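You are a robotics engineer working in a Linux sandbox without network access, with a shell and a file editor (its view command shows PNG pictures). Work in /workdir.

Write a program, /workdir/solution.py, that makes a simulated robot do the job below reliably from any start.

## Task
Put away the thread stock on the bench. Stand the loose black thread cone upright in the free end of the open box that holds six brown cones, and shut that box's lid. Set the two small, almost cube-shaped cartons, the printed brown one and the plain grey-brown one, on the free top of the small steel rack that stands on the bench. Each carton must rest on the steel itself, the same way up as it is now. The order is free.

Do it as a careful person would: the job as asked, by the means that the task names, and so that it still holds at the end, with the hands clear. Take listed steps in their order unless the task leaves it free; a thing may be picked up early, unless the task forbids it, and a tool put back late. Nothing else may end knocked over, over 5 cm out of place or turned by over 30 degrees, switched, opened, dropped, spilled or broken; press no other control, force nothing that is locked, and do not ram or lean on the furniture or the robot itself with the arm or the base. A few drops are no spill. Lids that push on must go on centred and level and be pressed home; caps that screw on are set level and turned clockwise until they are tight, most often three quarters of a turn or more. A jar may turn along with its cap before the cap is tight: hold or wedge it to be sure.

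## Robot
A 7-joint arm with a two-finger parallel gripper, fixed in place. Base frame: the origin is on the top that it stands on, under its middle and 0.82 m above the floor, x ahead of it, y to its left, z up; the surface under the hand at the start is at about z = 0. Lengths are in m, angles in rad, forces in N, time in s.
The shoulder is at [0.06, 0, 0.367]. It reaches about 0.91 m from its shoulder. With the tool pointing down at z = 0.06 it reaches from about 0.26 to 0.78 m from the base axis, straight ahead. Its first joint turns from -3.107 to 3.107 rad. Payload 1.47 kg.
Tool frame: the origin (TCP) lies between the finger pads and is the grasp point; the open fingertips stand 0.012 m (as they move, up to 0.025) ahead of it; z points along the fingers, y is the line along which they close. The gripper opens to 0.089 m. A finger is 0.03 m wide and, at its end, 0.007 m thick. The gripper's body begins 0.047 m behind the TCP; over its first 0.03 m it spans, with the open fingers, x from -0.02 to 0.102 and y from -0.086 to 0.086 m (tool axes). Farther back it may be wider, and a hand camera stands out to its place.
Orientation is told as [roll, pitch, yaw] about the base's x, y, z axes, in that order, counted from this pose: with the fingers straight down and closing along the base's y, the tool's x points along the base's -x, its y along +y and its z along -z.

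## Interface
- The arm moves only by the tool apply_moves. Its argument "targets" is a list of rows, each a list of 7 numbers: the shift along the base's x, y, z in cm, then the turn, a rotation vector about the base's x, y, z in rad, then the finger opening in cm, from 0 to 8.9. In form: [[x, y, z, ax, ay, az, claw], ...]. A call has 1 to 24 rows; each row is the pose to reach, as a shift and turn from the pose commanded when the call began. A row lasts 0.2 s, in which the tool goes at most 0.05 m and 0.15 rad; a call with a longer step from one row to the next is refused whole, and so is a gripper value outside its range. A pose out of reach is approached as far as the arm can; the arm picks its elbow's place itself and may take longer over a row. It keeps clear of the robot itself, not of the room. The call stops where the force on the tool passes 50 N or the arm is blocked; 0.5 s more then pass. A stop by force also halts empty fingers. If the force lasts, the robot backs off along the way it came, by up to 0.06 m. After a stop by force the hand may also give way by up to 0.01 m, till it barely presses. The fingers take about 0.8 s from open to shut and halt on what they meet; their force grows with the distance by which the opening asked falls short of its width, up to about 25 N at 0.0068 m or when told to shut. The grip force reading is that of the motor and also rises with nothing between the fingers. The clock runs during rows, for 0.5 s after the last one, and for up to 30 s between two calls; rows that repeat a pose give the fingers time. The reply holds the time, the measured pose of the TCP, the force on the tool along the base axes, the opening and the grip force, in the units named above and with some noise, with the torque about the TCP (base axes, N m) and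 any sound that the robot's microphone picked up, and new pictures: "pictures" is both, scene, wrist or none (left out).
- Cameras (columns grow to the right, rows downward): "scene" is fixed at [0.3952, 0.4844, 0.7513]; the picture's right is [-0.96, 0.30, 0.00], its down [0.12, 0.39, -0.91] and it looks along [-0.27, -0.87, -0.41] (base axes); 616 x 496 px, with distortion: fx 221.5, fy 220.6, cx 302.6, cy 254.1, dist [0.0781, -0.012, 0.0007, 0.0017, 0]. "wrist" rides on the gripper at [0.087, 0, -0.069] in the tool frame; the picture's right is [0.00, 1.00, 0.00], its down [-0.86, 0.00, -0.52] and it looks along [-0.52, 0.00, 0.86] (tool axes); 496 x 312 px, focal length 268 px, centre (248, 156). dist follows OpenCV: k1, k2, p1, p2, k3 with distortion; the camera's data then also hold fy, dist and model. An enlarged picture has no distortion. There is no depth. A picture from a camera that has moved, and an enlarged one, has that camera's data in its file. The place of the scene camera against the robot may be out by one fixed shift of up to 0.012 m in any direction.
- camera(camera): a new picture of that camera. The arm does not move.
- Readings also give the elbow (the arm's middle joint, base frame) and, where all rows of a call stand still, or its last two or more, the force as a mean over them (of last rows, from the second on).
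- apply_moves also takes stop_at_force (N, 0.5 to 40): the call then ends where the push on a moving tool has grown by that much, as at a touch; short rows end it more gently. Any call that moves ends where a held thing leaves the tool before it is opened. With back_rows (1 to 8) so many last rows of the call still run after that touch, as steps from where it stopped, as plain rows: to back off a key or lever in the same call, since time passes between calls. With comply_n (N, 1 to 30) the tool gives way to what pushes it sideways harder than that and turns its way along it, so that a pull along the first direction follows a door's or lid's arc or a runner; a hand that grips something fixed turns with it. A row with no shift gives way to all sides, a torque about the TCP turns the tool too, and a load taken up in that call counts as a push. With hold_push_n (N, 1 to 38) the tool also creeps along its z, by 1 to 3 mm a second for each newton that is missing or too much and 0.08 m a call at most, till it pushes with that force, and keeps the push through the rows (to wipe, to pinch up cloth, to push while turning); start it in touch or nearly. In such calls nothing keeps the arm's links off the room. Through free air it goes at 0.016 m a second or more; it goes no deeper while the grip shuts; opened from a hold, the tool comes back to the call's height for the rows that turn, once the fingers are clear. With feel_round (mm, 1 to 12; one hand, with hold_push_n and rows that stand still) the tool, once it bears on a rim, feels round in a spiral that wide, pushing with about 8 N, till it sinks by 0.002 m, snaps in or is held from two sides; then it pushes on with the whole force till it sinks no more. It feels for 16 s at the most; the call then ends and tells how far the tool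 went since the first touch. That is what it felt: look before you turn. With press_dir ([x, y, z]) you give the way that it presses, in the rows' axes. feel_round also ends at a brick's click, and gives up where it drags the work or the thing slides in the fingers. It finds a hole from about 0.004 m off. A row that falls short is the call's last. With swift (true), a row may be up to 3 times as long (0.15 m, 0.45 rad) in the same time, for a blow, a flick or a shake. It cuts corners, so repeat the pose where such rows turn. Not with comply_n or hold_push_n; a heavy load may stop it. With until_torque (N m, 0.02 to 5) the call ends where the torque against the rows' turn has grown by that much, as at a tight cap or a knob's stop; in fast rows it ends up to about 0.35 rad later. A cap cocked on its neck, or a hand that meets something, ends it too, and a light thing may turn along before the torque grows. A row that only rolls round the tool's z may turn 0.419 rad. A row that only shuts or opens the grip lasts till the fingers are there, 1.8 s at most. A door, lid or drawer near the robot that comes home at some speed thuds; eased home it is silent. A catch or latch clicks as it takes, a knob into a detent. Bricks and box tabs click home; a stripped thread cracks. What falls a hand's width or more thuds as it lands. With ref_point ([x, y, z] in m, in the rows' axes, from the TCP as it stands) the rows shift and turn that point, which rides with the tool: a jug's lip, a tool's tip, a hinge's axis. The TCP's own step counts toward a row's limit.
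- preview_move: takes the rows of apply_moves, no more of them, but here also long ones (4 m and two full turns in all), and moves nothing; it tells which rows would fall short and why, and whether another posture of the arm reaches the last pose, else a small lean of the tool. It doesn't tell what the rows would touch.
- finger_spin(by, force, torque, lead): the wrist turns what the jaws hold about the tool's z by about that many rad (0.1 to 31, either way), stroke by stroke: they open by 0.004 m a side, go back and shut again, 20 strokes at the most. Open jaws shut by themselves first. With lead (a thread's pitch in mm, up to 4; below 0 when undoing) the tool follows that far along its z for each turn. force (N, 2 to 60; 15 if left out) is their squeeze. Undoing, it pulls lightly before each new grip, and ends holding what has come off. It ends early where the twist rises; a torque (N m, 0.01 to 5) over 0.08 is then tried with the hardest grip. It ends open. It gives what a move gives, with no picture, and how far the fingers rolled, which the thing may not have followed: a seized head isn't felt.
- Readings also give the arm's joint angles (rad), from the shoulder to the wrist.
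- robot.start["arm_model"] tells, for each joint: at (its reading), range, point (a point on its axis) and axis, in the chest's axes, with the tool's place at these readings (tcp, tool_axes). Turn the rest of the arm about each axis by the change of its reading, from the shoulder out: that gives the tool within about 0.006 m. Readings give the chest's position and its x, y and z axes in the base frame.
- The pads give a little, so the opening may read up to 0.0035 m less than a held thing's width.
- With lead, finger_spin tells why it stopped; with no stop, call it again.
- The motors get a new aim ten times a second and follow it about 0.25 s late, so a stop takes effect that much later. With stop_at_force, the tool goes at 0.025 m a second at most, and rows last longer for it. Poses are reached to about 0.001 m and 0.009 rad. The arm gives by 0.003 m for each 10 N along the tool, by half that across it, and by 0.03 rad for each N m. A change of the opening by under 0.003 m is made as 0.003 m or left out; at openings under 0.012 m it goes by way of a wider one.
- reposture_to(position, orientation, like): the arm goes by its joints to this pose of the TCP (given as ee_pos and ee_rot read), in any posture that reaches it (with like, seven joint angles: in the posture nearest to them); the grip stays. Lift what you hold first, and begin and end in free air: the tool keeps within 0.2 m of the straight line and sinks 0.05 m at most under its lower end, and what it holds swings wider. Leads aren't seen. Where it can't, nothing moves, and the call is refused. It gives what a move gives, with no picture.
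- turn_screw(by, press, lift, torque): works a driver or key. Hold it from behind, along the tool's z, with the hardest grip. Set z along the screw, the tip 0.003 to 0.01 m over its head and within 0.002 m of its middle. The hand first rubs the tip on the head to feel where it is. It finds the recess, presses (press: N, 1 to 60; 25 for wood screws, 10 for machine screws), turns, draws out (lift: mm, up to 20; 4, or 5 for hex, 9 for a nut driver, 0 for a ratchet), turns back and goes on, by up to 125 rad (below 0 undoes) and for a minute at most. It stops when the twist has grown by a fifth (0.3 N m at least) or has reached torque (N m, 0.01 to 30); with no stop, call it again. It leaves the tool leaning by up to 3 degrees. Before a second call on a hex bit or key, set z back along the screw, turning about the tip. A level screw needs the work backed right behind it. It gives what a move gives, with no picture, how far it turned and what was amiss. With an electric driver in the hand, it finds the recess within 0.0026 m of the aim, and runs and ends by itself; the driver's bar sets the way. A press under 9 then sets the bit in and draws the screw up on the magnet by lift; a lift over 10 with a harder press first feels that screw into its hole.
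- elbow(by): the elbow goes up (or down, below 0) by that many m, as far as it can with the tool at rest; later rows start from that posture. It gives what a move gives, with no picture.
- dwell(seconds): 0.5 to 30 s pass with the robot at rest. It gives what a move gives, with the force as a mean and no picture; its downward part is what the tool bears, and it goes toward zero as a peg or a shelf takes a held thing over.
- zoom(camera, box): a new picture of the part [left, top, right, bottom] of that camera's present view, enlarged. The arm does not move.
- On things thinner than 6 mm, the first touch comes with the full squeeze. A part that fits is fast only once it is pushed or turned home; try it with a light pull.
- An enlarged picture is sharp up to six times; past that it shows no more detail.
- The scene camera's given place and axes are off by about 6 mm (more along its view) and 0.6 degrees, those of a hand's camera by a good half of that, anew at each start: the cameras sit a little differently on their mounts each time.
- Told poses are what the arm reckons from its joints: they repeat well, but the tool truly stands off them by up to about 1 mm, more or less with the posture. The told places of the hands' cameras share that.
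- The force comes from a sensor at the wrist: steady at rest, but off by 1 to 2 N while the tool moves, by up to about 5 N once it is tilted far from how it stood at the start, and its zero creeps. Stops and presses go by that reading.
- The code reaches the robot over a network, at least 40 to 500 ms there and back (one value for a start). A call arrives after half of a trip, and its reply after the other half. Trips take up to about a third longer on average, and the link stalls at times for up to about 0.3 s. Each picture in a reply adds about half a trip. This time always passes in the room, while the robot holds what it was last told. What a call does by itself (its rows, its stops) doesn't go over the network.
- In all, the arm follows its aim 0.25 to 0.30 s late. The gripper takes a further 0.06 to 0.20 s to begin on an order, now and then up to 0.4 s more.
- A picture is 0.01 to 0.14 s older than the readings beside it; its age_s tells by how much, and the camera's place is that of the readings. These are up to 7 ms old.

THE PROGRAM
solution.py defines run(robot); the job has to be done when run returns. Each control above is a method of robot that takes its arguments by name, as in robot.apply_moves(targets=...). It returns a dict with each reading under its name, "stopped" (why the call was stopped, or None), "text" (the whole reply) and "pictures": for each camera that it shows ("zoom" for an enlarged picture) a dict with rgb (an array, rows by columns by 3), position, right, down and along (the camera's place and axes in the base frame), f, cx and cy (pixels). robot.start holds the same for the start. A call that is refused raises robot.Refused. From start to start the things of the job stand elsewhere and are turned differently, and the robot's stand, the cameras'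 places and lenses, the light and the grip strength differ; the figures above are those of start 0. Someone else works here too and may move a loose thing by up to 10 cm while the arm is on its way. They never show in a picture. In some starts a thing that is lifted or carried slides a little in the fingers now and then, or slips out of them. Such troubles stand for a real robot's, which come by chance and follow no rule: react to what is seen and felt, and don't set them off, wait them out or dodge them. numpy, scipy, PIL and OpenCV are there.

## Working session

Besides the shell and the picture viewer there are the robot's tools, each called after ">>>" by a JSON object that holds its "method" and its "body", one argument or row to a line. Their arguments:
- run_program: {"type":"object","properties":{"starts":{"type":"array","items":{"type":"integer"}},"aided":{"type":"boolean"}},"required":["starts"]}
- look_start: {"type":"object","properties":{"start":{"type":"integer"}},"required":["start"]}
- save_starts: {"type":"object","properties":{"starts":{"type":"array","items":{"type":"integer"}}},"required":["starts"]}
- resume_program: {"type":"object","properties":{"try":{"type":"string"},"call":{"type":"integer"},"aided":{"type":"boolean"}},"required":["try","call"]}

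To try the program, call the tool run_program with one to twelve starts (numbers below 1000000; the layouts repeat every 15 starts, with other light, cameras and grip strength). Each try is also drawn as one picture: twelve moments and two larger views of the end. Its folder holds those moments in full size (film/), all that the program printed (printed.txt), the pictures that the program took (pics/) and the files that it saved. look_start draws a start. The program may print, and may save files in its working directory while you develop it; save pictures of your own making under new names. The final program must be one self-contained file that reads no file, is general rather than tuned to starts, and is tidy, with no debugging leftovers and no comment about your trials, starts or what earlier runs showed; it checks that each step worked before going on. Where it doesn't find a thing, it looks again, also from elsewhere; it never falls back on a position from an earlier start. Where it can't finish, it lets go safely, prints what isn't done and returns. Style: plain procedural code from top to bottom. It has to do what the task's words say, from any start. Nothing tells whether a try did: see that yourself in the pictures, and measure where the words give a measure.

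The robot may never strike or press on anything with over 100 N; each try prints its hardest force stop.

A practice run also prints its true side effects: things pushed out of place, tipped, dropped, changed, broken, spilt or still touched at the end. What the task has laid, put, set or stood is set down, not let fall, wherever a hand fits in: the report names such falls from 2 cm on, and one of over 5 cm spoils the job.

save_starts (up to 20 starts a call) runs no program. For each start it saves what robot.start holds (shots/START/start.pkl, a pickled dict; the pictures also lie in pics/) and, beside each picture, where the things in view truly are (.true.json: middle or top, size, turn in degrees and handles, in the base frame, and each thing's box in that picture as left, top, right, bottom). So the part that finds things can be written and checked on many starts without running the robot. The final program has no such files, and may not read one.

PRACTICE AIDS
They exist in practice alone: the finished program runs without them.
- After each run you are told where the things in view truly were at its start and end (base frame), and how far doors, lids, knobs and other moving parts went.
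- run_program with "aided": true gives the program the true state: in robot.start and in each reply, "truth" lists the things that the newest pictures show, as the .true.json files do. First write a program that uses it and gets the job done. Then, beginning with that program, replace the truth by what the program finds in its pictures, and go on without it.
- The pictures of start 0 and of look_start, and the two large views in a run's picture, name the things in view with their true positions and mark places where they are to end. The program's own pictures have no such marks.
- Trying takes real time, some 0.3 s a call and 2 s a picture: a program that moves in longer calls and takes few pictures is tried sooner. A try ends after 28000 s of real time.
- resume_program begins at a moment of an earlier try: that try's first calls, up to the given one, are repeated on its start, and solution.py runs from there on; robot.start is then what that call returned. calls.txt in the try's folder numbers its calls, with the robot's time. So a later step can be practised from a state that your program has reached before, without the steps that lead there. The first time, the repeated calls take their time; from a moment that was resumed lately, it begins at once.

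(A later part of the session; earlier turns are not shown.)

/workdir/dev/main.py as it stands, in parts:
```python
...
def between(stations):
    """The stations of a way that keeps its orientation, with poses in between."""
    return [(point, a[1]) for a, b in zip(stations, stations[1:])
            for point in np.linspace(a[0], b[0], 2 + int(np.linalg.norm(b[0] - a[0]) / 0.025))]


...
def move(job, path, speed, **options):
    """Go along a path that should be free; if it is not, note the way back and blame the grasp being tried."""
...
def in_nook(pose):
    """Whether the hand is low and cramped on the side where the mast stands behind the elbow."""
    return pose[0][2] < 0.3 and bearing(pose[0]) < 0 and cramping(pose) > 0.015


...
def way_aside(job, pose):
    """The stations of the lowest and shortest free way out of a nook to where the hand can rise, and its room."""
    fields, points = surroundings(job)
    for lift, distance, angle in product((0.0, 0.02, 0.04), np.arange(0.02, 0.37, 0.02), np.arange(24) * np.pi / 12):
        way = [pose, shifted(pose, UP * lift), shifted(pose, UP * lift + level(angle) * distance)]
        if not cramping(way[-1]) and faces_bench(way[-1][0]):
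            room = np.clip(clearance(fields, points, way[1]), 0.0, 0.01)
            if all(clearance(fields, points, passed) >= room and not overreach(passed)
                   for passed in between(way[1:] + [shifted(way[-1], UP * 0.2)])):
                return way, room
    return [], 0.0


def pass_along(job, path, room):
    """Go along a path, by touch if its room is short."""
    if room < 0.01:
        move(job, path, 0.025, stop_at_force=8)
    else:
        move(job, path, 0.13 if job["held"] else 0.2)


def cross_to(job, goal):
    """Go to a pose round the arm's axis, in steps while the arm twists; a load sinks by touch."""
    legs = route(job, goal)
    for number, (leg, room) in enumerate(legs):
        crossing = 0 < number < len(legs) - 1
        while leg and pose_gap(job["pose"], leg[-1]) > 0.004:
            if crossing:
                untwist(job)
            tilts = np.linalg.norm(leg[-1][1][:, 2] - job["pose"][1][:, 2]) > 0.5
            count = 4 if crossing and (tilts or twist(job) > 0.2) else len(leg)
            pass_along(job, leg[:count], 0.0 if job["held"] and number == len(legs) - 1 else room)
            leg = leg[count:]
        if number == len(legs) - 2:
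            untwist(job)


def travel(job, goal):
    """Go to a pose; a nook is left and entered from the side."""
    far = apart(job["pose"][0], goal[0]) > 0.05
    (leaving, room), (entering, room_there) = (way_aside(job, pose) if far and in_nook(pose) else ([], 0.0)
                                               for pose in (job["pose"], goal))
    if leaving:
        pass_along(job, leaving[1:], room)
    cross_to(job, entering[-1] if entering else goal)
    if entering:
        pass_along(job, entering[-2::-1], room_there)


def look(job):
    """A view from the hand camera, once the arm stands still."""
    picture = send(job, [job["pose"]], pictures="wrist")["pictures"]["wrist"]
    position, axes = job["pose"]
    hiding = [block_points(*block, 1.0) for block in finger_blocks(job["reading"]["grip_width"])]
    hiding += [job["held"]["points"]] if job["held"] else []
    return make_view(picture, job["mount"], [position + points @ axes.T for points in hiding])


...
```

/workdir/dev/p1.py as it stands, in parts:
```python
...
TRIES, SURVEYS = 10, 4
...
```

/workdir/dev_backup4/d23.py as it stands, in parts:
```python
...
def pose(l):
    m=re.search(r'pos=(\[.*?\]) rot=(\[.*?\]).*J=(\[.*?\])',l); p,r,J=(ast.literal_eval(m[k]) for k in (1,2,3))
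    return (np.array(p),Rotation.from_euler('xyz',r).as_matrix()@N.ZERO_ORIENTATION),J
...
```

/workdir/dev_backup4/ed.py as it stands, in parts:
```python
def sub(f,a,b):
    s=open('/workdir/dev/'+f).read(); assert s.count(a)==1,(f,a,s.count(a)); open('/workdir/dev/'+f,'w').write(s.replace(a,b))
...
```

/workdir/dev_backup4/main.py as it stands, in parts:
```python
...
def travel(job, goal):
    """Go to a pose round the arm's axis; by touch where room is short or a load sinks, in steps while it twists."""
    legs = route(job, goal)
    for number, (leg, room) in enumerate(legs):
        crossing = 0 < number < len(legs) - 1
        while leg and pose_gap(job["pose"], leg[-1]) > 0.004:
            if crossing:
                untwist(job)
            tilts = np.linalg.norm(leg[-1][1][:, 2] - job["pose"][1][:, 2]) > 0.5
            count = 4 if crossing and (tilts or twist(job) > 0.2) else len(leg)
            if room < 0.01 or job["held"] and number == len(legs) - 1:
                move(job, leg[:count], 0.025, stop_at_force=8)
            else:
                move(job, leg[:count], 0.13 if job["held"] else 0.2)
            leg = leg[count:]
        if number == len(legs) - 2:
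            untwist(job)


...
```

```bash
cd /workdir; cat dev/p1.py; cat dev/tail.py
```

```text
"""Put away the thread stock: the black cone into its box, the lid shut, two cartons onto the rack.

The hand camera surveys the bench from many places.  Its pictures are laid over one another on
level planes, where only what truly lies at that height comes out sharp.  This gives a height map
and the places of the things.  Grasps and paths are chosen by their clearance in that map, and each
step is checked by touch and by a new look.
"""
from contextlib import suppress
from itertools import product

import cv2
import numpy as np
from scipy import ndimage
from scipy.optimize import least_squares
from scipy.spatial.transform import Rotation, Slerp

# The robot (m).
SHOULDER = np.array([0.06, 0.0, 0.367])
WRIST_BACK, WRIST_OFFSET = 0.247, 0.076       # from the TCP to the wrist: along the tool, across it
UPPER_ARM, FOREARM = 0.298, 0.351             # from the shoulder to the elbow, and on to the wrist
UPPER_ARM_SKEW, FOREARM_SKEW = 0.177, 0.222   # rad, between these lines and the links' axes
WRIST_RANGE = (0.14, 0.64)                    # comfortable distances from the shoulder to the wrist
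PLATE_TOP, PLATE_SIZE = np.array([0.002, 0.043, 0.1]), (0.276, 0.348)   # the plate that carries the arm
CAMERA, CAMERA_TILT = np.array([0.087, 0.0, -0.069]), 0.54              # on the hand, tool frame
OPEN = 0.089
SWING_RADII = (0.32, 0.42)                    # wide swings keep within these distances from the arm's axis
FOLD_RADIUS = 0.3                             # with the wrist nearer to that axis, the elbow folds far back
NOOK_HEIGHT = 0.18                            # so near, the hand stays under this height
EASY_ROLL = 2.6                               # rad, of the last joint
BEARING_RANGE = (-2.1, 1.5)                   # rad, where the hand works; farther left the arm nears the mast

# The things (m).
CONE, LID = "black cone", "lid"
CONE_HEIGHT, CONE_RADIUS = 0.083, 0.0225
CONE_GRASP_HEIGHT, CONE_WIDTH = 0.068, 0.038
CONE_OPENING, LYING_OPENING = 0.053, 0.058
LYING_HEIGHT, LYING_TILT = 0.019, 1.675       # its middle and its axis (rad from upright) when it has fallen over
TUBE_RADIUS = 0.0076
BOX_SIZE, BOX_WALL, BOX_RIM, BOX_FLOOR = (0.26, 0.106), 0.004, 0.097, 0.003
BROWN_CONE_TOP, OTHER_CONE_TOP = 0.093, 0.107
LID_LENGTH = 0.105
RACK_FREE_SIZE, RACK_SHEET, RACK_LEG = (0.285, 0.194), 0.025, 0.024
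RACK_SLOTS = (-0.038, 0.084)                  # the cartons' places, from the middle toward the front
CARTON_GRASP_DEPTH, CARTON_SQUEEZE = 0.025, 0.005
SIDESTEPS = (0.0, 0.04, 0.08)                 # how far in under the rack's edge a grasp may lead
SLIDE = 0.04                                  # a held thing may hang this much lower than it was taken
TOP_SAG = 0.004                               # a carton's top edges lie this much under its middle
CARTONS = {
    "printed brown carton": {"size": (0.11, 0.075), "height": 0.1, "outlines": ((0.109, 0.072), (0.096, 0.052)),
                             "redness": (-0.2, 0.4)},
    "plain grey carton": {"size": (0.11, 0.08), "height": 0.085, "outlines": ((0.106, 0.078),),
                          "redness": (-0.42, 0.0)},
}
THINGS = ("rack", "box", CONE, *CARTONS)

MARGINS = (0.03, 0.02, 0.014, 0.01, 0.006, 0.004, 0.002, 0.0)
ROOM = {"map": np.array([[0.002, 0.0, -1.0], [0.0, 0.002, -1.0]]), "shape": (1001, 1001), "cell": 0.002}
HOPELESS = -0.04                              # poses rated lower collide or are out of reach
TRIES, SURVEYS = 10, 4
UP = np.array([0.0, 0.0, 1.0])
FLIP = np.diag([1.0, -1.0, -1.0])
ZERO_ORIENTATION = np.diag([-1.0, 1.0, -1.0])


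# ---------------------------------------------------------------- geometry

def wrap(angle):
    return (angle + np.pi) % (2 * np.pi) - np.pi


def turn(vector):
    return Rotation.from_rotvec(vector).as_matrix()


def level(angle):
    """The level unit vector with this heading."""
    return np.array([np.cos(angle), np.sin(angle), 0.0])


def heading_of(vector):
    return np.arctan2(vector[1], vector[0])


def at_height(point, z):
    return np.array([point[0], point[1], z])


def apart(a, b):
    """The distance between two points, seen from above."""
    return np.hypot(a[0] - b[0], a[1] - b[1])


def corners(middle, angle, size):
    along, across = level(angle) * size[0] / 2, level(angle + np.pi / 2) * size[1] / 2
    return np.array([middle + i * along + j * across for i, j in ((-1, -1), (1, -1), (1, 1), (-1, 1))])


def within(thing, size, point):
    """Whether a point lies over a rectangle of this size about the thing's top."""
    return bool((abs(turn(-UP * thing["angle"]) @ (point - thing["top"]))[:2] < np.array(size) / 2).all())


def hand_axes(heading, lean=0.0):
    """Tool axes with the camera toward the heading and the hand leaning that way by lean."""
    return turn(UP * heading) @ turn([0.0, lean, 0.0]) @ FLIP


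def fingertip_reach(opening):
    return 0.025 - 0.013 * (opening / OPEN) ** 3


def finger_blocks(opening):
    """The fingers and their links as blocks (low corner, high corner) in the tool frame."""
    tip, half = fingertip_reach(opening), opening / 2
    parts = ((0.016, 0.007, 0.0, 0.04), (0.012, 0.014, 0.01, 0.04), (0.016, 0.02, 0.036, 0.06),
             (0.009, 0.034, 0.053, 0.08), (0.009, 0.051 - 0.008 * (opening / OPEN) ** 3, 0.066, 0.1))
    return [((-wide, min(side * half, side * (half + thick)), tip - far),
             (wide, max(side * half, side * (half + thick)), tip - near))
            for side in (-1, 1) for wide, thick, near, far in parts]


def block_points(low, high, step):
    """Points on the faces of a block."""
    ticks = [np.linspace(a, b, int(np.ceil((b - a) / step)) + 1) for a, b in zip(low, high)]
    points = np.stack(np.meshgrid(*ticks), -1).reshape(-1, 3)
    return points[(np.isclose(points, low) | np.isclose(points, high)).any(1)]


def hand_points(opening):
    """Points on the outside of the hand, its camera and the wrist, in the tool frame."""
    body = (((-0.024, -0.05, -0.09), (0.024, 0.05, -0.053)), ((-0.038, -0.048, -0.16), (0.038, 0.048, -0.085)),
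            ((-0.057, -0.018, -0.127), (-0.03, 0.018, -0.085)), ((0.03, -0.005, -0.13), (0.075, 0.005, -0.085)),
            ((0.07, -0.018, -0.11), (0.11, 0.018, -0.06)), ((-0.05, -0.055, -0.3), (0.05, 0.055, -0.15)))
    return np.vstack([block_points(*block, 0.008) for block in finger_blocks(opening)]
                     + [block_points(*block, 0.014) for block in body])


# ---------------------------------------------------------------- pictures

def set_mount(view, mount):
    """Correct a view's told camera place by the mount's error (shift, turn; camera axes)."""
    view["axes"] = turn(mount[3:]) @ view["told_axes"]
    view["place"] = view["told_place"] + view["told_axes"].T @ mount[:3]


def project(view, points):
    rays = (points - view["place"]) @ view["axes"].T @ view["lens"].T
    return rays[..., :2] / np.maximum(rays[..., 2:], 1e-3)


def make_view(picture, mount, hiding):
    """A picture as log brightness and two colour channels, with the parts hidden by the hand masked."""
    log = np.log(picture["rgb"].astype(np.float32) + 12)
    mix = np.float32([[1 / 3, 1, -1], [1 / 3, 0, 2], [1 / 3, -1, -1]])
    view = {"colour": log @ mix, "told_place": np.array(picture["position"], float),
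            "told_axes": Rotation.from_matrix([picture[k] for k in ("right", "down", "along")]).as_matrix(),
            "lens": np.array([[picture["f"], 0, picture["cx"] - 0.5],
                              [0, picture["f"], picture["cy"] - 0.5], [0, 0, 1]])}
    set_mount(view, mount)
    free = np.ones(log.shape[:2], np.uint8)
    for points in hiding:
        cv2.fillConvexPoly(free, cv2.convexHull(project(view, points).clip(-2000, 2000).astype(np.int32)), 0)
    depth = cv2.distanceTransform(np.pad(free, 1), cv2.DIST_L2, 3)[1:-1, 1:-1]
    view["weight"] = np.clip((depth - 3) / 14, 0, 1) ** 2
    return view


def make_grid(middle, half_size, cell, angle=0.0):
    """A level raster; "map" takes (column, row, 1) to (x, y)."""
    shape = tuple(2 * int(np.ceil(half / cell)) + 1 for half in np.broadcast_to(half_size, 2))
    steps = turn(UP * angle)[:2, :2] * cell
    origin = np.asarray(middle)[:2] - steps @ (np.array(shape) - 1) / 2
    return {"map": np.column_stack([steps, origin]), "shape": shape, "cell": cell}


def grid_point(grid, column, row, z):
    return np.append(grid["map"] @ [column, row, 1], z)


def grid_cells(grid, points):
    return (np.asarray(points)[..., :2] - grid["map"][:, 2]) @ np.linalg.inv(grid["map"][:, :2]).T


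def homography(view, grid, z):
    rays = np.vstack([grid["map"], [0, 0, z]]) - np.outer(view["place"], [0, 0, 1])
    return view["lens"] @ view["axes"] @ rays


def lay_flat(view, image, grid, z):
    """The view's image as it would lie on the level plane at height z."""
    return cv2.warpPerspective(image, homography(view, grid, z), grid["shape"],
                               flags=cv2.INTER_LINEAR | cv2.WARP_INVERSE_MAP)


def overlay(views, grid, z):
    """The mean of the views on a level plane, and how many of them saw each cell."""
    total = sum(lay_flat(view, np.dstack([view["colour"] * view["weight"][..., None], view["weight"]]), grid, z)
                for view in views)
    return total[..., :3] / (total[..., 3:] + 1e-6), total[..., 3]


def blur(image, sigma):
    return cv2.GaussianBlur(image, (0, 0), sigma)


def texture(view):
    """The view's fine detail at an even contrast, and as a fourth channel where it is valid."""
    if "texture" not in view:
        valid = (view["weight"] > 0.1).astype(np.float32)[..., None]
        detail = blur(view["colour"], 1.0)
        detail = (detail - blur(detail * valid, 4) / (blur(valid, 4)[..., None] + 1e-3)) * valid
        detail /= np.sqrt(blur((detail ** 2).sum(2), 3) + 0.012 ** 2)[..., None]
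        view["texture"] = np.dstack([detail, valid])
    return view["texture"]


def agreement(views, grid, z, window):
    """How well the views agree about each cell if it lies at height z (1 is perfect)."""
    total = np.zeros(grid["shape"][::-1] + (4,), np.float32)
    squares = np.zeros_like(total)
    for view in views:
        layer = lay_flat(view, texture(view), grid, z)
        cv2.accumulate(layer, total)
        cv2.accumulateSquare(layer, squares)
    channels = np.float32([1, 1, 1, 0])
    own = squares @ channels
    shared = (total * total) @ channels - own
    return cv2.blur(shared, window) / (cv2.blur(own * np.maximum(total[..., 3] - 1, 0), window) + 0.15 * len(views))


def bench_matches(views, grid):
    """Patches of the bench top found in two views: (view, view, pixels, pixels) for each pair."""
    flats = [np.clip(lay_flat(view, texture(view)[..., 0].copy(), grid, 0) * 50 + 128, 0, 255).astype(np.uint8)
             for view in views]
    masks = [cv2.erode(np.uint8(lay_flat(view, view["weight"], grid, 0) > 0.1), np.ones((25, 25))) for view in views]
    matches = []
    for i in range(len(views)):
        for j in range(i):
            shared = masks[i] & masks[j]
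            if shared.sum() <= 15000:
                continue
            here = cv2.goodFeaturesToTrack(flats[i], 100, 0.02, 12, mask=shared, blockSize=9)
            if here is None:
                continue
            there, found, _ = cv2.calcOpticalFlowPyrLK(flats[i], flats[j], here, None, winSize=(25, 25), maxLevel=1)
            good = [k for k in np.flatnonzero(found[:, 0] & (np.linalg.norm(here - there, axis=2)[:, 0] < 10))
                    if cv2.matchTemplate(cv2.getRectSubPix(flats[i], (25, 25), tuple(here[k, 0])),
                                         cv2.getRectSubPix(flats[j], (25, 25), tuple(there[k, 0])),
                                         cv2.TM_CCOEFF_NORMED)[0, 0] > 0.7]
            if good:
                pixels = [cv2.perspectiveTransform(cells[good].astype(float), homography(view, grid, 0))[:, 0]
                          for view, cells in ((views[i], here), (views[j], there))]
                matches.append((views[i], views[j], *pixels))
    return matches


def on_bench(view, pixels):
    rays = np.column_stack([pixels, np.ones(len(pixels))]) @ np.linalg.inv(view["lens"]).T @ view["axes"]
    return view["place"][:2] - rays[:, :2] * view["place"][2] / rays[:, 2:]


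def covered_grid(views, cell):
    """A raster over what the views show within the arm's reach."""
    places = np.array([view["place"][:2] for view in views])
    low = np.maximum(places.min(0) - 0.45, SHOULDER[:2] - 0.9)
    high = np.minimum(places.max(0) + 0.45, SHOULDER[:2] + 0.9)
    return make_grid((low + high) / 2, (high - low) / 2, cell)


def calibrate(views, mount):
    """The error of the camera's mount that makes the views agree about the bench top."""
    matches = bench_matches(views, covered_grid(views, 0.002))

    def misfit(guess):
        for view in views:
            set_mount(view, guess)
        gaps = [(on_bench(a, here) - on_bench(b, there)).ravel() / 0.001 for a, b, here, there in matches]
        return np.concatenate(gaps + [guess / np.repeat([0.005, 0.007], 3)])

    mount = least_squares(misfit, mount, loss="cauchy", f_scale=0.7, x_scale=0.003).x
    misfit(mount)
    return mount


def measure_heights(views):
    """A height map of the bench, with the views' agreement as its trust."""
    grid = covered_grid(views, 0.004)
    height = np.zeros(grid["shape"][::-1], np.float32)
    trust = np.zeros_like(height)
    for z in np.arange(0.0, 0.4, 0.005):
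        score = agreement(views, grid, z, (5, 5))
        height[score > trust] = z
        trust = np.maximum(trust, score)
    return {"grid": grid, "height": height, "trust": trust}


# ---- dev logging
import sys, time, pickle
_run, _record = run, record
np.set_printoptions(precision=4, suppress=True, linewidth=220)
_last = {}
def record(job, reply):
    _record(job, reply)
    _last["n"] = _last.get("n", -1) + 1
    st = (reply.get("stopped") or "")[:110]
    print(f"  [{_last['n']}] t={reply['t']} pos={reply['ee_pos']} rot={reply['ee_rot']} F={reply['force']} w={reply['grip_width']} g={reply['grip_force']} J={reply['joint angles']} {reply.get('heard') or ''} {st}")
    for t in reply.get("truth", []):
        if t["name"] in ("Sitarvik thread box", "grey thread box") or (t["name"] == "thread cone" and abs(t["size"][2] - 0.083) < 0.002) or (t["name"] == "lid" and abs(t["pivot"][2] - 0.098) < 0.01 and t["now"] > 0.5):
            key = (t.get("pivot") or t["centre"], t.get("yaw"), t.get("tilt"), t.get("now"))
            old = _last.get(t["name"])
            if old is None or np.linalg.norm(np.subtract(old[0], key[0])) > 0.002 or old[2] != key[2] or old[3] != key[3]:
                print("      TRUTH", t["name"], key)
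                _last[t["name"]] = key
        elif t["name"] != "lid" and "centre" in t:
            seen = _last.setdefault("all" + t["name"], [])
            d = min([np.linalg.norm(np.subtract(p, t["centre"])) for p in seen] + [1])
            if d > 0.0025:
                if d < 0.03: print("BUMPED", t["name"], t["centre"], round(d, 4))
                seen.append(t["centre"])
    return reply
def _logged(name, show):
    f = globals()[name]
    def g(*a, **k):
        t0 = time.process_time()
        try:
            r = f(*a, **k)
        except Setback as e:
            print(f"> {name} SETBACK {e}"); raise
        print(f"> {name} ({time.process_time() - t0:.1f}s)", show(r, *a)); sys.stdout.flush()
        return r
    globals()[name] = g
def _pose(p): return f"{p[0]} head={np.degrees(heading_of(p[1][:, 0])):.0f} lean={lean_of(p):.2f} J={posture(p)[4:].round(2)}"
_logged("find_things", lambda r, job, views, h, names: (len(views), job["mount"], {k: job["scene"][k] for k in list(names) + ["other cones"]}))
_logged("route", lambda r, job, goal: (round(max(p[0][2] for l, _ in r for p in l), 3), [m for _, m in r]))
_logged("confirm_tube", lambda r, v, top, reach: (r, r - top))
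_logged("find_lying_cone", lambda r, *a: r)
_logged("confirm_outline", lambda r, job, v, th, o: (r, r["top"] - th["top"]))
_logged("plan_cone", lambda r, job: (round(r[0], 4), _pose(r[1])))
_logged("plan_carton", lambda r, job, name: (name, round(r[0], 4), _pose(r[1]), r[2], r[3]))
_logged("plan_carton_drag", lambda r, job, name: (name, round(r[0], 4), _pose(r[1]), r[1][1][2].round(2), r[2], r[3]))
_logged("way_aside", lambda r, job, pose: (pose[0], [p[0] for p in r[0]], r[1]))
_logged("plan_cone_rescue", lambda r, job: (r[0], _pose(r[1]), r[2]))
_logged("plan_cone_parking", lambda r, job, lean: _pose(r))
_logged("plan_lid_sweep", lambda r, job: (_pose(r[1]), r[-1][0]))
_logged("surface_height", lambda r, *a: r)
_logged("set_down", lambda r, job, place, *a: _pose(place))
def run(robot):
    out = sys.stdout
    sys.stdout = open("log.txt", "w")
    try:
        _run(robot)
    finally:
        sys.stdout.flush(); sys.stdout = out
        print("".join(l[:200] for l in open("log.txt") if l[0] not in " >")[-900:])
```

```bash
cd /workdir; cat dev/p2.py dev/p3.py
```

```text
# ---------------------------------------------------------------- finding things

def peaks(score, spacing, floor, count):
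    """(column, row, value) of the strongest local maxima."""
    rows, columns = np.nonzero((score >= ndimage.maximum_filter(score, spacing)) & (score > floor))
    found = []
    for k in np.argsort(-score[rows, columns]):
        if len(found) < count and all(np.hypot(columns[k] - c, rows[k] - r) > spacing / 2 for c, r, _ in found):
            found.append((columns[k], rows[k], float(score[rows[k], columns[k]])))
    return found


def fit_rectangle(views, near, angles, outlines, reach, cell):
    """The place and angle at which these concentric outlines best meet edges at near's height."""
    grid = make_grid(near, reach * 1.42 + np.hypot(*outlines[0]) / 2 + 0.01, cell)
    colour, seen = overlay(views, grid, near[2])
    colour = blur(colour, max(0.001 / cell, 0.6))
    valid = cv2.erode(np.float32(seen > 0.05), np.ones((3, 3)), iterations=int(np.ceil(0.003 / cell)))
    slopes = [cv2.Sobel(colour, -1, 1 - k, k) / (8 * cell) * 0.005 * valid[..., None] for k in (0, 1)]
    best = {"score": -1.0}
    for angle in angles:
        local = make_grid(near, np.array(outlines[0]) / 2 + reach + 0.004, cell, angle)
        to_grid = np.column_stack([turn(UP * angle)[:2, :2], grid_cells(grid, local["map"][:, 2])])
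        middle, window = (np.array(local["shape"]) - 1) / 2, (2 * int(reach / cell) + 1,) * 2
        halves = []
        for axis in (0, 1):
            normal = level(angle + axis * np.pi / 2)
            slope = cv2.warpAffine(np.dstack([slopes[0] * float(normal[0]) + slopes[1] * float(normal[1]), valid]),
                                   to_grid, local["shape"], flags=cv2.INTER_LINEAR | cv2.WARP_INVERSE_MAP)
            for size in outlines:
                run_length = 2 * int(size[1 - axis] * 0.22 / cell) + 1
                mean = cv2.blur(slope, (1, run_length) if axis == 0 else (run_length, 1))
                step = np.linalg.norm(mean[..., :3], axis=2) / np.maximum(mean[..., 3], 0.5)
                strength = step / (step + 0.2)
                for side in (-0.5, 0.5):
                    for half in (-0.24, 0.24):
                        shift = np.array([side, half] if axis == 0 else [half, side]) * size / cell
                        halves.append(cv2.getRectSubPix(strength, window, tuple(middle + shift)))
        _, score, _, spot = cv2.minMaxLoc(np.mean(halves, 0))
        if score > best["score"]:
            column, row = middle + spot - (np.array(window) - 1) / 2
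            best = {"score": score, "top": grid_point(local, column, row, near[2]), "angle": angle}
    return best


def find_rectangle(views, near, outlines, reach, angle=None, spread=np.pi / 2):
    """A rough fit within reach and spread, then a fine one."""
    angles = (angle or 0.0) + np.arange(-spread, spread + 1e-6, np.radians(3))
    rough = fit_rectangle(views, near, angles, outlines, reach, 0.0015)
    angles = rough["angle"] + np.radians(np.arange(-3, 3.1, 0.5))
    return fit_rectangle(views, rough["top"], angles, outlines, 0.003, 0.0005)


def mean_colour(views, top, angle, size):
    colour, seen = overlay(views, make_grid(top, np.array(size) / 2, 0.002, angle), top[2])
    return np.median(colour[seen > 0.05], 0) if (seen > 0.05).any() else np.zeros(3)


def share_at(heights, z, tolerance):
    """For each cell of the height map, 1 if it is trusted to lie at height z."""
    return np.float32((abs(heights["height"] - z) < tolerance) & (heights["trust"] > 0.3))


def mean_inside(grid, image, top, angle, size):
    inside = np.zeros(image.shape, np.uint8)
    cv2.fillConvexPoly(inside, grid_cells(grid, corners(top, angle, size)).round().astype(np.int32), 1)
    return float(image[inside > 0].mean()) if inside.any() else 0.0


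def find_tubes(views, grid, z, dark_thread):
    """The open tops of cone tubes at height z: a light ring round a dark hole, and how clear each is."""
    colour, seen = overlay(views, grid, z)
    light = blur(colour[..., 0], max(0.001 / grid["cell"], 0.5))

    def circle(radius):
        shifts = [level(angle)[:2] * radius / grid["cell"] for angle in np.arange(12) * np.pi / 6]
        return np.array([cv2.warpAffine(light, np.column_stack([np.eye(2), shift]), grid["shape"]) for shift in shifts])

    ring = circle(TUBE_RADIUS)
    score = ring.min(0) - blur(colour[..., 0], 0.002 / grid["cell"])
    if dark_thread:
        score = np.minimum(score, 2 * (ring.mean(0) - np.sort(circle(0.0135), 0)[:8].mean(0)))
    spacing = 2 * int(0.012 / grid["cell"]) + 1
    score *= cv2.erode(np.float32(seen > 0.05), np.ones((spacing, spacing)))
    return [(grid_point(grid, column, row, z), value) for column, row, value in peaks(score, spacing, 0.2, 20)]


def line_strength(views, start, end):
    """How clearly the views show an edge along this line (0 to 1)."""
    strengths = []
    for view in views:
        pixels = project(view, np.linspace(start, end, 40)[4:-4])
        run = pixels[-1] - pixels[0]
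        normal = np.array([-run[1], run[0]]) / (np.linalg.norm(run) + 1e-9)
        sides = np.float32([pixels - 1.5 * normal, pixels + 1.5 * normal])
        valid = cv2.remap(view["weight"], sides, None, cv2.INTER_LINEAR).min(0) > 0.05
        if valid.sum() >= 12 and np.linalg.norm(run) > 12:
            colours = cv2.remap(view["colour"], sides, None, cv2.INTER_LINEAR)
            step = np.linalg.norm((colours[1] - colours[0])[valid].mean(0))
            strengths.append(step / (step + 0.2))
    return np.mean(strengths) if strengths else 0.0


def surface_height(views, top, angle, size, span):
    """The height within span of top's at which the views agree best about this patch, and how well."""
    grid = make_grid(top, np.array(size) / 2, 0.002, angle)
    levels = top[2] + np.arange(-span, span + 1e-6, 0.001)
    scores = [agreement(views, grid, z, (5, 5)).mean() for z in levels]
    return levels[np.argmax(scores)], max(scores)


def sharpness(views, point):
    """How well the views agree that something small lies at this point."""
    return agreement(views, make_grid(point, 0.008, 0.002), point[2], (5, 5)).mean()


def box_outlines():
    return BOX_SIZE, tuple(np.array(BOX_SIZE) - 2 * BOX_WALL)


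def hinge_of(box):
    return box["top"] - box["front"] * BOX_SIZE[1] / 2


def on_lid(box, angle, distance):
    """The point on the lid's middle line, this far from the hinge, when it stands open by this angle."""
    return hinge_of(box) + (box["front"] * np.cos(angle) + UP * np.sin(angle)) * distance


def lid_strength(views, box, angle):
    """How clearly the views show the outline of a lid that stands open by this angle."""
    along = np.cross(UP, box["front"]) * BOX_SIZE[0] / 2
    hinge, edge = hinge_of(box), on_lid(box, angle, LID_LENGTH)
    return np.mean([line_strength(views, a, b) for a, b in
                    ((hinge - along, edge - along), (hinge + along, edge + along), (edge - along, edge + along))])


def find_box(views):
    """The open box: a tight group of cone tubes, the rim round them, and the lid on one long side."""
    found = [(top, value) for top, value in find_tubes(views, covered_grid(views, 0.0015), BROWN_CONE_TOP, True)
             if sharpness(views, top) > 0.55]
    groups = [[tube for tube in found if apart(tube[0], (a + b) / 2) < 0.063] for a, _ in found for b, _ in found]
    group = max(groups, key=lambda members: sum(value for _, value in members), default=[])
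    if len(group) < 5:
        return None
    tubes = np.array([point for point, _ in group])
    long_way = heading_of(np.linalg.svd(tubes - tubes.mean(0))[2][0])
    box = find_rectangle(views, at_height(tubes.mean(0), BOX_RIM), box_outlines(), 0.065, long_way, 0.5)
    along = level(box["angle"])
    box["free_way"] = along * np.sign((box["top"] - tubes.mean(0)) @ along)
    first_cone = ((tubes - box["top"]) @ box["free_way"]).max()
    box["free_span"] = (first_cone + CONE_RADIUS, BOX_SIZE[0] / 2 - BOX_WALL)
    lids = [{"front": side * np.cross(UP, along), "lid": angle}
            for side in (-1, 1) for angle in np.radians(np.arange(70, 135, 1.5))]
    return box | max(lids, key=lambda lid: lid_strength(views, box | lid, lid["lid"]))


def in_free_end(box, point):
    return within(box, BOX_SIZE, point) and (point - box["top"]) @ box["free_way"] > box["free_span"][0] + 0.01


def bench_colour(views, heights):
    colour, _ = overlay(views, heights["grid"], 0.0)
    return np.median(colour[share_at(heights, 0.0, 0.003) > 0], 0)


def bare_spots(heights):
    """Places where the bench top is plainly seen to be free, each with the share of free top farther round it."""
    near, wide = (cv2.blur(share_at(heights, 0.0, 0.007), (size, size))[::12, ::12] for size in (25, 65))
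    return [(grid_point(heights["grid"], 12 * column, 12 * row, 0.0), wide[row, column])
            for row, column in np.argwhere(near > 0.6)]


def find_cone(views, scene):
    """The loose black cone: a tube at its height, not among the brown ones, over a body darker than the bench."""
    box, found = scene["box"], []
    for top, value in find_tubes(views, covered_grid(views, 0.0015), CONE_HEIGHT, True):
        if box and within(box, np.array(BOX_SIZE) + 0.03, top):
            if not in_free_end(box, top):
                continue
            top = top + UP * BOX_FLOOR
        darkness = scene["bench"][0] - mean_colour(views, at_height(top, 0.02), 0.0, (0.02, 0.02))[0]
        score = value * sharpness(views, top)
        if darkness > 0.3 and score > 0.2:
            found.append({"top": top, "score": score})
    return max(found, key=lambda cone: cone["score"], default=None)


def find_lying_cone(views, scene, near, reach, least):
    """The black cone on its side within reach of a place: a grey tapered body between the light ends of its tube."""
    grid = make_grid(near, reach + 0.05, 0.001)
    colour, seen = overlay(views, grid, LYING_HEIGHT)
    black = np.float32(np.clip(((scene["bench"] - colour) @ [0.25, 2.5, 0.0] - 0.25) / 0.4, 0, 1) * (seen > 0.05))
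    light = np.float32(np.clip(colour[..., 0] - scene["bench"][0], -0.6, 0.3) * (seen > 0.05))
    possible = raise_blocks(grid, np.zeros_like(light), known_blocks(scene, CONE)) == 0
    possible &= np.hypot(*(np.indices(light.shape) - len(light) // 2)) < reach / grid["cell"]
    offsets = np.dstack(np.meshgrid(*[np.arange(-50, 51) * grid["cell"]] * 2))
    best = {"score": least}
    for angle in np.radians(np.arange(0, 360, 4)):
        along, across = offsets @ level(angle)[:2], abs(offsets @ level(angle + np.pi / 2)[:2])
        beyond = np.maximum(abs(along - 0.002) - 0.029, across - 0.0185 + 0.1 * along)
        ends = 3 * ((abs(along - 0.036) < 0.004) & (across < 0.006)) + ((abs(along + 0.032) < 0.003) & (across < 0.018))
        body, border, ends = (np.float32(part / part.sum()) for part in (beyond < 0, abs(beyond - 0.004) < 0.004, ends))
        fit = cv2.filter2D(black, -1, body - border) + 0.3 * cv2.filter2D(light, -1, ends - body)
        _, score, _, (column, row) = cv2.minMaxLoc(fit * possible)
        if score > best["score"]:
            best = {"score": score, "top": grid_point(grid, column, row, 2 * LYING_HEIGHT), "angle": angle}
    return best if "top" in best else None


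def find_other_cones(views, scene):
    """The tops of the taller cones near the black one that are not yet known; they are too slim for the height map."""
    known = [scene[CONE]["top"]] + scene["other cones"]
    return [top for top, value in find_tubes(views, make_grid(known[0], 0.22, 0.0015), OTHER_CONE_TOP, False)
            if value > 0.4 and min(apart(top, other) for other in known) > 0.03
            and not (scene["box"] and within(scene["box"], BOX_SIZE, top))]


def find_carton(views, heights, scene, name):
    """An upright carton on the bench or on a known thing: a lone level top of its size, height and colour."""
    grid, kind, found = heights["grid"], CARTONS[name], []
    bench = np.zeros_like(heights["height"])
    supports = raise_blocks(grid, bench, known_blocks(scene, name))
    for base in (bench, np.where(supports > 0, supports, np.inf)):
        share = share_at(heights, base + kind["height"] - TOP_SAG / 2, 0.009)
        lone = cv2.blur(share, (19, 19)) - 0.7 * cv2.blur(share, (51, 51))
        for column, row, _ in peaks(lone * np.isfinite(base), 19, 0.3, 8):
            near = grid_point(grid, column, row, base[row, column] + kind["height"] - TOP_SAG)
            if abs(near[2] - supports[row, column]) < 0.025:
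                continue
            carton = find_rectangle(views, near, kind["outlines"], 0.03)
            filled = mean_inside(grid, share, carton["top"], carton["angle"], kind["size"])
            around = mean_inside(grid, share, carton["top"], carton["angle"], np.array(kind["size"]) + 0.08)
            light, redness, _ = mean_colour(views, carton["top"], carton["angle"], (0.08, 0.045)) - scene["bench"]
            coloured_alike = kind["redness"][0] < redness < kind["redness"][1] and light > -0.6
            if filled > 0.6 and filled - around > 0.3 and coloured_alike:
                found.append(carton | {"score": carton["score"] + filled - around})
    return max(found, key=lambda carton: carton["score"], default=None)


def find_rack(views, heights):
    """The rack's free top: the largest level patch well above the bench, and its edges."""
    grid = heights["grid"]
    _, z, (column, row) = max((patch.max(), z, cv2.minMaxLoc(patch)[3]) for z in np.arange(0.16, 0.34, 0.005)
                              for patch in [blur(share_at(heights, z, 0.004), 14)])
    z, _ = surface_height(views, grid_point(grid, column, row, z), 0.0, (0.1, 0.1), 0.008)
    share = share_at(heights, z, 0.008)
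    rack = find_rectangle(views, grid_point(grid, *cv2.minMaxLoc(blur(share, 20))[3], z), (RACK_FREE_SIZE,), 0.08)
    if rack["score"] < 0.47 or mean_inside(grid, share, rack["top"], rack["angle"], RACK_FREE_SIZE) < 0.35:
        return None
    depth, width = RACK_FREE_SIZE
    rack["front"] = level(rack["angle"]) * np.sign((SHOULDER - rack["top"]) @ level(rack["angle"]))
    raised = np.float32(np.sign(heights["height"] - z + 0.01) * (heights["trust"] > 0.3))
    open_way = min((side * np.cross(UP, rack["front"]) for side in (-1, 1)), key=lambda way: mean_inside(
        grid, raised, rack["top"] + way * (width / 2 + 0.06), rack["angle"], (depth * 0.7, 0.07)))
    to_side, to_front = open_way * width / 2, rack["front"] * depth / 2
    for out, along in ((to_side, to_front), (to_front, to_side)):
        rack["top"] = max((rack["top"] + out / np.linalg.norm(out) * shift for shift in np.arange(-0.02, 0.02, 0.001)),
                          key=lambda top: line_strength(views, top + out - along, top + out + along))
    return rack | {"open_way": open_way}


# ---------------------------------------------------------------- clearance

def known_blocks(scene, without):
    """(middle of the top, angle, size) of everything whose shape is known."""
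    blocks = [(PLATE_TOP, 0.0, PLATE_SIZE)]
    blocks += [(at_height(SHOULDER, 0.45), angle, (0.13, 0.06)) for angle in np.arange(4) * np.pi / 4]
    cones = scene["other cones"] + ([scene[CONE]["top"]] if scene[CONE] and without != CONE else [])
    blocks += [(top, angle, (0.044, 0.02)) for top in cones for angle in np.arange(4) * np.pi / 4]
    blocks += [(scene[name]["top"] + UP * TOP_SAG, scene[name]["angle"], kind["size"])
               for name, kind in CARTONS.items() if scene[name] and name != without]
    rack, box = scene["rack"], scene["box"]
    if rack:
        blocks.append((rack["top"], rack["angle"], np.array(RACK_FREE_SIZE) + 0.016))
        ahead, aside = (np.array(RACK_FREE_SIZE) - RACK_LEG) / 2
        corner = rack["top"] + rack["front"] * ahead + rack["open_way"] * aside
        blocks.append((corner - UP * RACK_SHEET, rack["angle"], (RACK_LEG + 0.012,) * 2))
        for beyond, width in ((0.07, 0.14), (0.25, 0.22)):
            stock = rack["top"] - rack["open_way"] * (RACK_FREE_SIZE[1] / 2 + beyond) + UP * 0.1
            blocks.append((stock, rack["angle"], (RACK_FREE_SIZE[0], width)))
        wall = rack["top"] - rack["front"] * (RACK_FREE_SIZE[0] / 2 + 0.1)
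        blocks.append((at_height(wall, 1.5), rack["angle"], (0.2, 2.0)))
    if box and box["lid"] < 0.1:
        blocks.append((box["top"], box["angle"], BOX_SIZE))
    elif box:
        (length, width), (taken, _) = BOX_SIZE, box["free_span"]
        for side in (-1, 1):
            blocks.append((box["top"] + side * box["front"] * (width - BOX_WALL) / 2, box["angle"], (length, BOX_WALL)))
        blocks.append((box["top"] + box["free_way"] * (length - BOX_WALL) / 2, box["angle"], (BOX_WALL, width)))
        filled = taken + length / 2
        blocks.append((box["top"] + box["free_way"] * (filled - length) / 2, box["angle"], (filled, width)))
        for share in np.linspace(0.1, 1.0, 10):
            blocks.append((on_lid(box, box["lid"], share * LID_LENGTH), box["angle"], (length, 0.006)))
    return blocks


def paint(grid, field, top, angle, size, combine):
    """Within a rectangle, replace the field by combine(field)."""
    inside = np.zeros(field.shape, np.uint8)
    outline = grid_cells(grid, corners(top, angle, size))
    cv2.fillConvexPoly(inside, (outline * 16).round().astype(np.int32), 1, shift=4)
    field[inside > 0] = combine(field[inside > 0])


def raise_blocks(grid, field, blocks):
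    """A copy of a field of heights with these blocks standing in it."""
    field = field.copy()
    for top, angle, size in blocks:
        paint(grid, field, top, angle, size, lambda old: np.maximum(old, top[2]))
    return field


def clutter_heights(scene, heights):
    """The height map without its specks and without the things whose shape is known."""
    grid = heights["grid"]
    field = cv2.medianBlur(np.where(heights["trust"] > 0.33, heights["height"], 0).astype(np.float32), 5)
    for top, angle, size in known_blocks(scene, None):
        paint(grid, field, top, angle, np.array(size) + 0.05, lambda old: np.where(old < top[2] + 0.015, 0, old))
    paint(grid, field, PLATE_TOP, 0.0, np.array(PLATE_SIZE) + 0.02, lambda old: 0)
    if scene["box"]:
        paint(grid, field, scene["box"]["top"], scene["box"]["angle"], np.array(BOX_SIZE) + 0.02, lambda old: 0)
    field = cv2.morphologyEx(field, cv2.MORPH_OPEN, np.ones((5, 5)))
    field = cv2.erode(cv2.morphologyEx(field, cv2.MORPH_CLOSE, np.ones((9, 9))), np.ones((3, 3)))
    to_coarse = np.column_stack([np.eye(2) * ROOM["cell"] / grid["cell"], grid_cells(grid, ROOM["map"][:, 2])])
    return cv2.warpAffine(field, to_coarse, ROOM["shape"], flags=cv2.INTER_NEAREST | cv2.WARP_INVERSE_MAP)


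def obstacles(scene, without=None):
    """For each margin, widest first: the heights of all that is in the way, and the gap under the rack's top."""
    rack, blocks = scene["rack"], known_blocks(scene, without)
    ceiling = rack["top"][2] - RACK_SHEET if rack else 0.0
    lower = [(top, angle, size) for top, angle, size in blocks
             if not (rack and top[2] > ceiling + 0.01 and within(rack, np.add(RACK_FREE_SIZE, (0, 0.28)), top))]
    tops, floors = (raise_blocks(ROOM, scene["clutter"], some) for some in (blocks, lower))
    discs = [cv2.getStructuringElement(cv2.MORPH_ELLIPSE, (2 * round(m / ROOM["cell"]) + 1,) * 2) for m in MARGINS]
    return [(margin, cv2.dilate(tops, disc) + margin, cv2.dilate(floors, disc) + margin, ceiling - margin)
            for disc, margin in zip(discs, MARGINS)]


def clearance(fields, points, pose):
    """The widest margin that these points of the tool frame keep in a pose; below 0 if they collide."""
    points = pose[0] + points @ pose[1].T
    columns, rows = grid_cells(ROOM, points).round().astype(int).clip(0, ROOM["shape"][0] - 1).T
    z = points[:, 2]
    for margin, tops, floors, ceiling in fields:
        if ((z > tops[rows, columns]) | ((z > floors[rows, columns]) & (z < ceiling))).all():
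            return margin
    return -0.01
```

```bash
cd /workdir/dev; cp -r /workdir/dev /workdir/dev_backup5 2>/dev/null; cat > e_tmp.py <<'EOF'
from ed import *
sub('p4.py','''to where the hand can rise, and its room."""''','''to where the hand can rise."""''')
sub('p4.py','''                return way, room
    return [], 0.0
''','''                return way
    return []
''')
between('p4.py','def pass_along(','def cross_to(','')
sub('p4.py','''    """Go to a pose round the arm's axis, in steps while the arm twists; a load sinks by touch."""''',
'''    """Go to a pose round the arm's axis: in steps while the arm twists, by touch where it is tight or a load sinks."""''')
sub('p4.py','''            pass_along(job, leg[:count], 0.0 if job["held"] and number == len(legs) - 1 else room)
''','''            if room < 0.01 or job["held"] and number == len(legs) - 1:
                move(job, leg[:count], 0.025, stop_at_force=8)
            else:
                move(job, leg[:count], 0.13 if job["held"] else 0.2)
''')
between('p4.py','    (leaving, room), (entering, room_there)','def look(','''    leaving, entering = (way_aside(job, pose) if far and in_nook(pose) else [] for pose in (job["pose"], goal))
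    if leaving:
        move(job, leaving[1:], 0.13)
    cross_to(job, entering[-1] if entering else goal)
    if entering:
        move(job, entering[-2::-1], 0.13)


''')
sub('tail.py','(pose[0], [p[0] for p in r[0]], r[1])','(pose[0], [p[0] for p in r])')
sub('p1.py','TRIES, SURVEYS = 10, 4','TRIES, SURVEYS = 14, 4')
EOF
python3 e_tmp.py; sh build.sh; awk 'length>120' main.py; ls ../runs | tail -15; grep -n "SETBACK\|^[a-z]" ../runs/039_start115/log.txt | cut -c1-200
```

```text
1542 main.py
037_start101
038_start101
038_start106
039_start101
039_start106
039_start111
039_start112
039_start113
039_start114
039_start115
039_start116
039_start117
039_start43
039_start60
039_start62
136:black cone: the black cone is not between the fingers
208:black cone: the black cone is not between the fingers
271:black cone: the black cone is not between the fingers
325:black cone: the black cone is not between the fingers
389:> set_down SETBACK the black cone is not between the fingers
390:black cone: the black cone is not between the fingers
463:> set_down SETBACK the black cone did not come to rest at the expected height
464:black cone: the black cone did not come to rest at the expected height
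605:black cone: the black cone is not between the fingers
668:black cone: the black cone is not between the fingers
738:black cone: the black cone is not between the fingers
884:printed brown carton: the printed brown carton is not between the fingers
1121:printed brown carton: the printed brown carton was not found
1257:printed brown carton: the printed brown carton was not found
1288:printed brown carton: the printed brown carton was not found
1312:printed brown carton: the printed brown carton was not found
1334:printed brown carton: the printed brown carton was not found
1359:printed brown carton: the printed brown carton was not found
1383:printed brown carton: the printed brown carton was not found
1405:printed brown carton: the printed brown carton was not found
1430:printed brown carton: the printed brown carton was not found
1456:plain grey carton: the plain grey carton is not between the fingers
```

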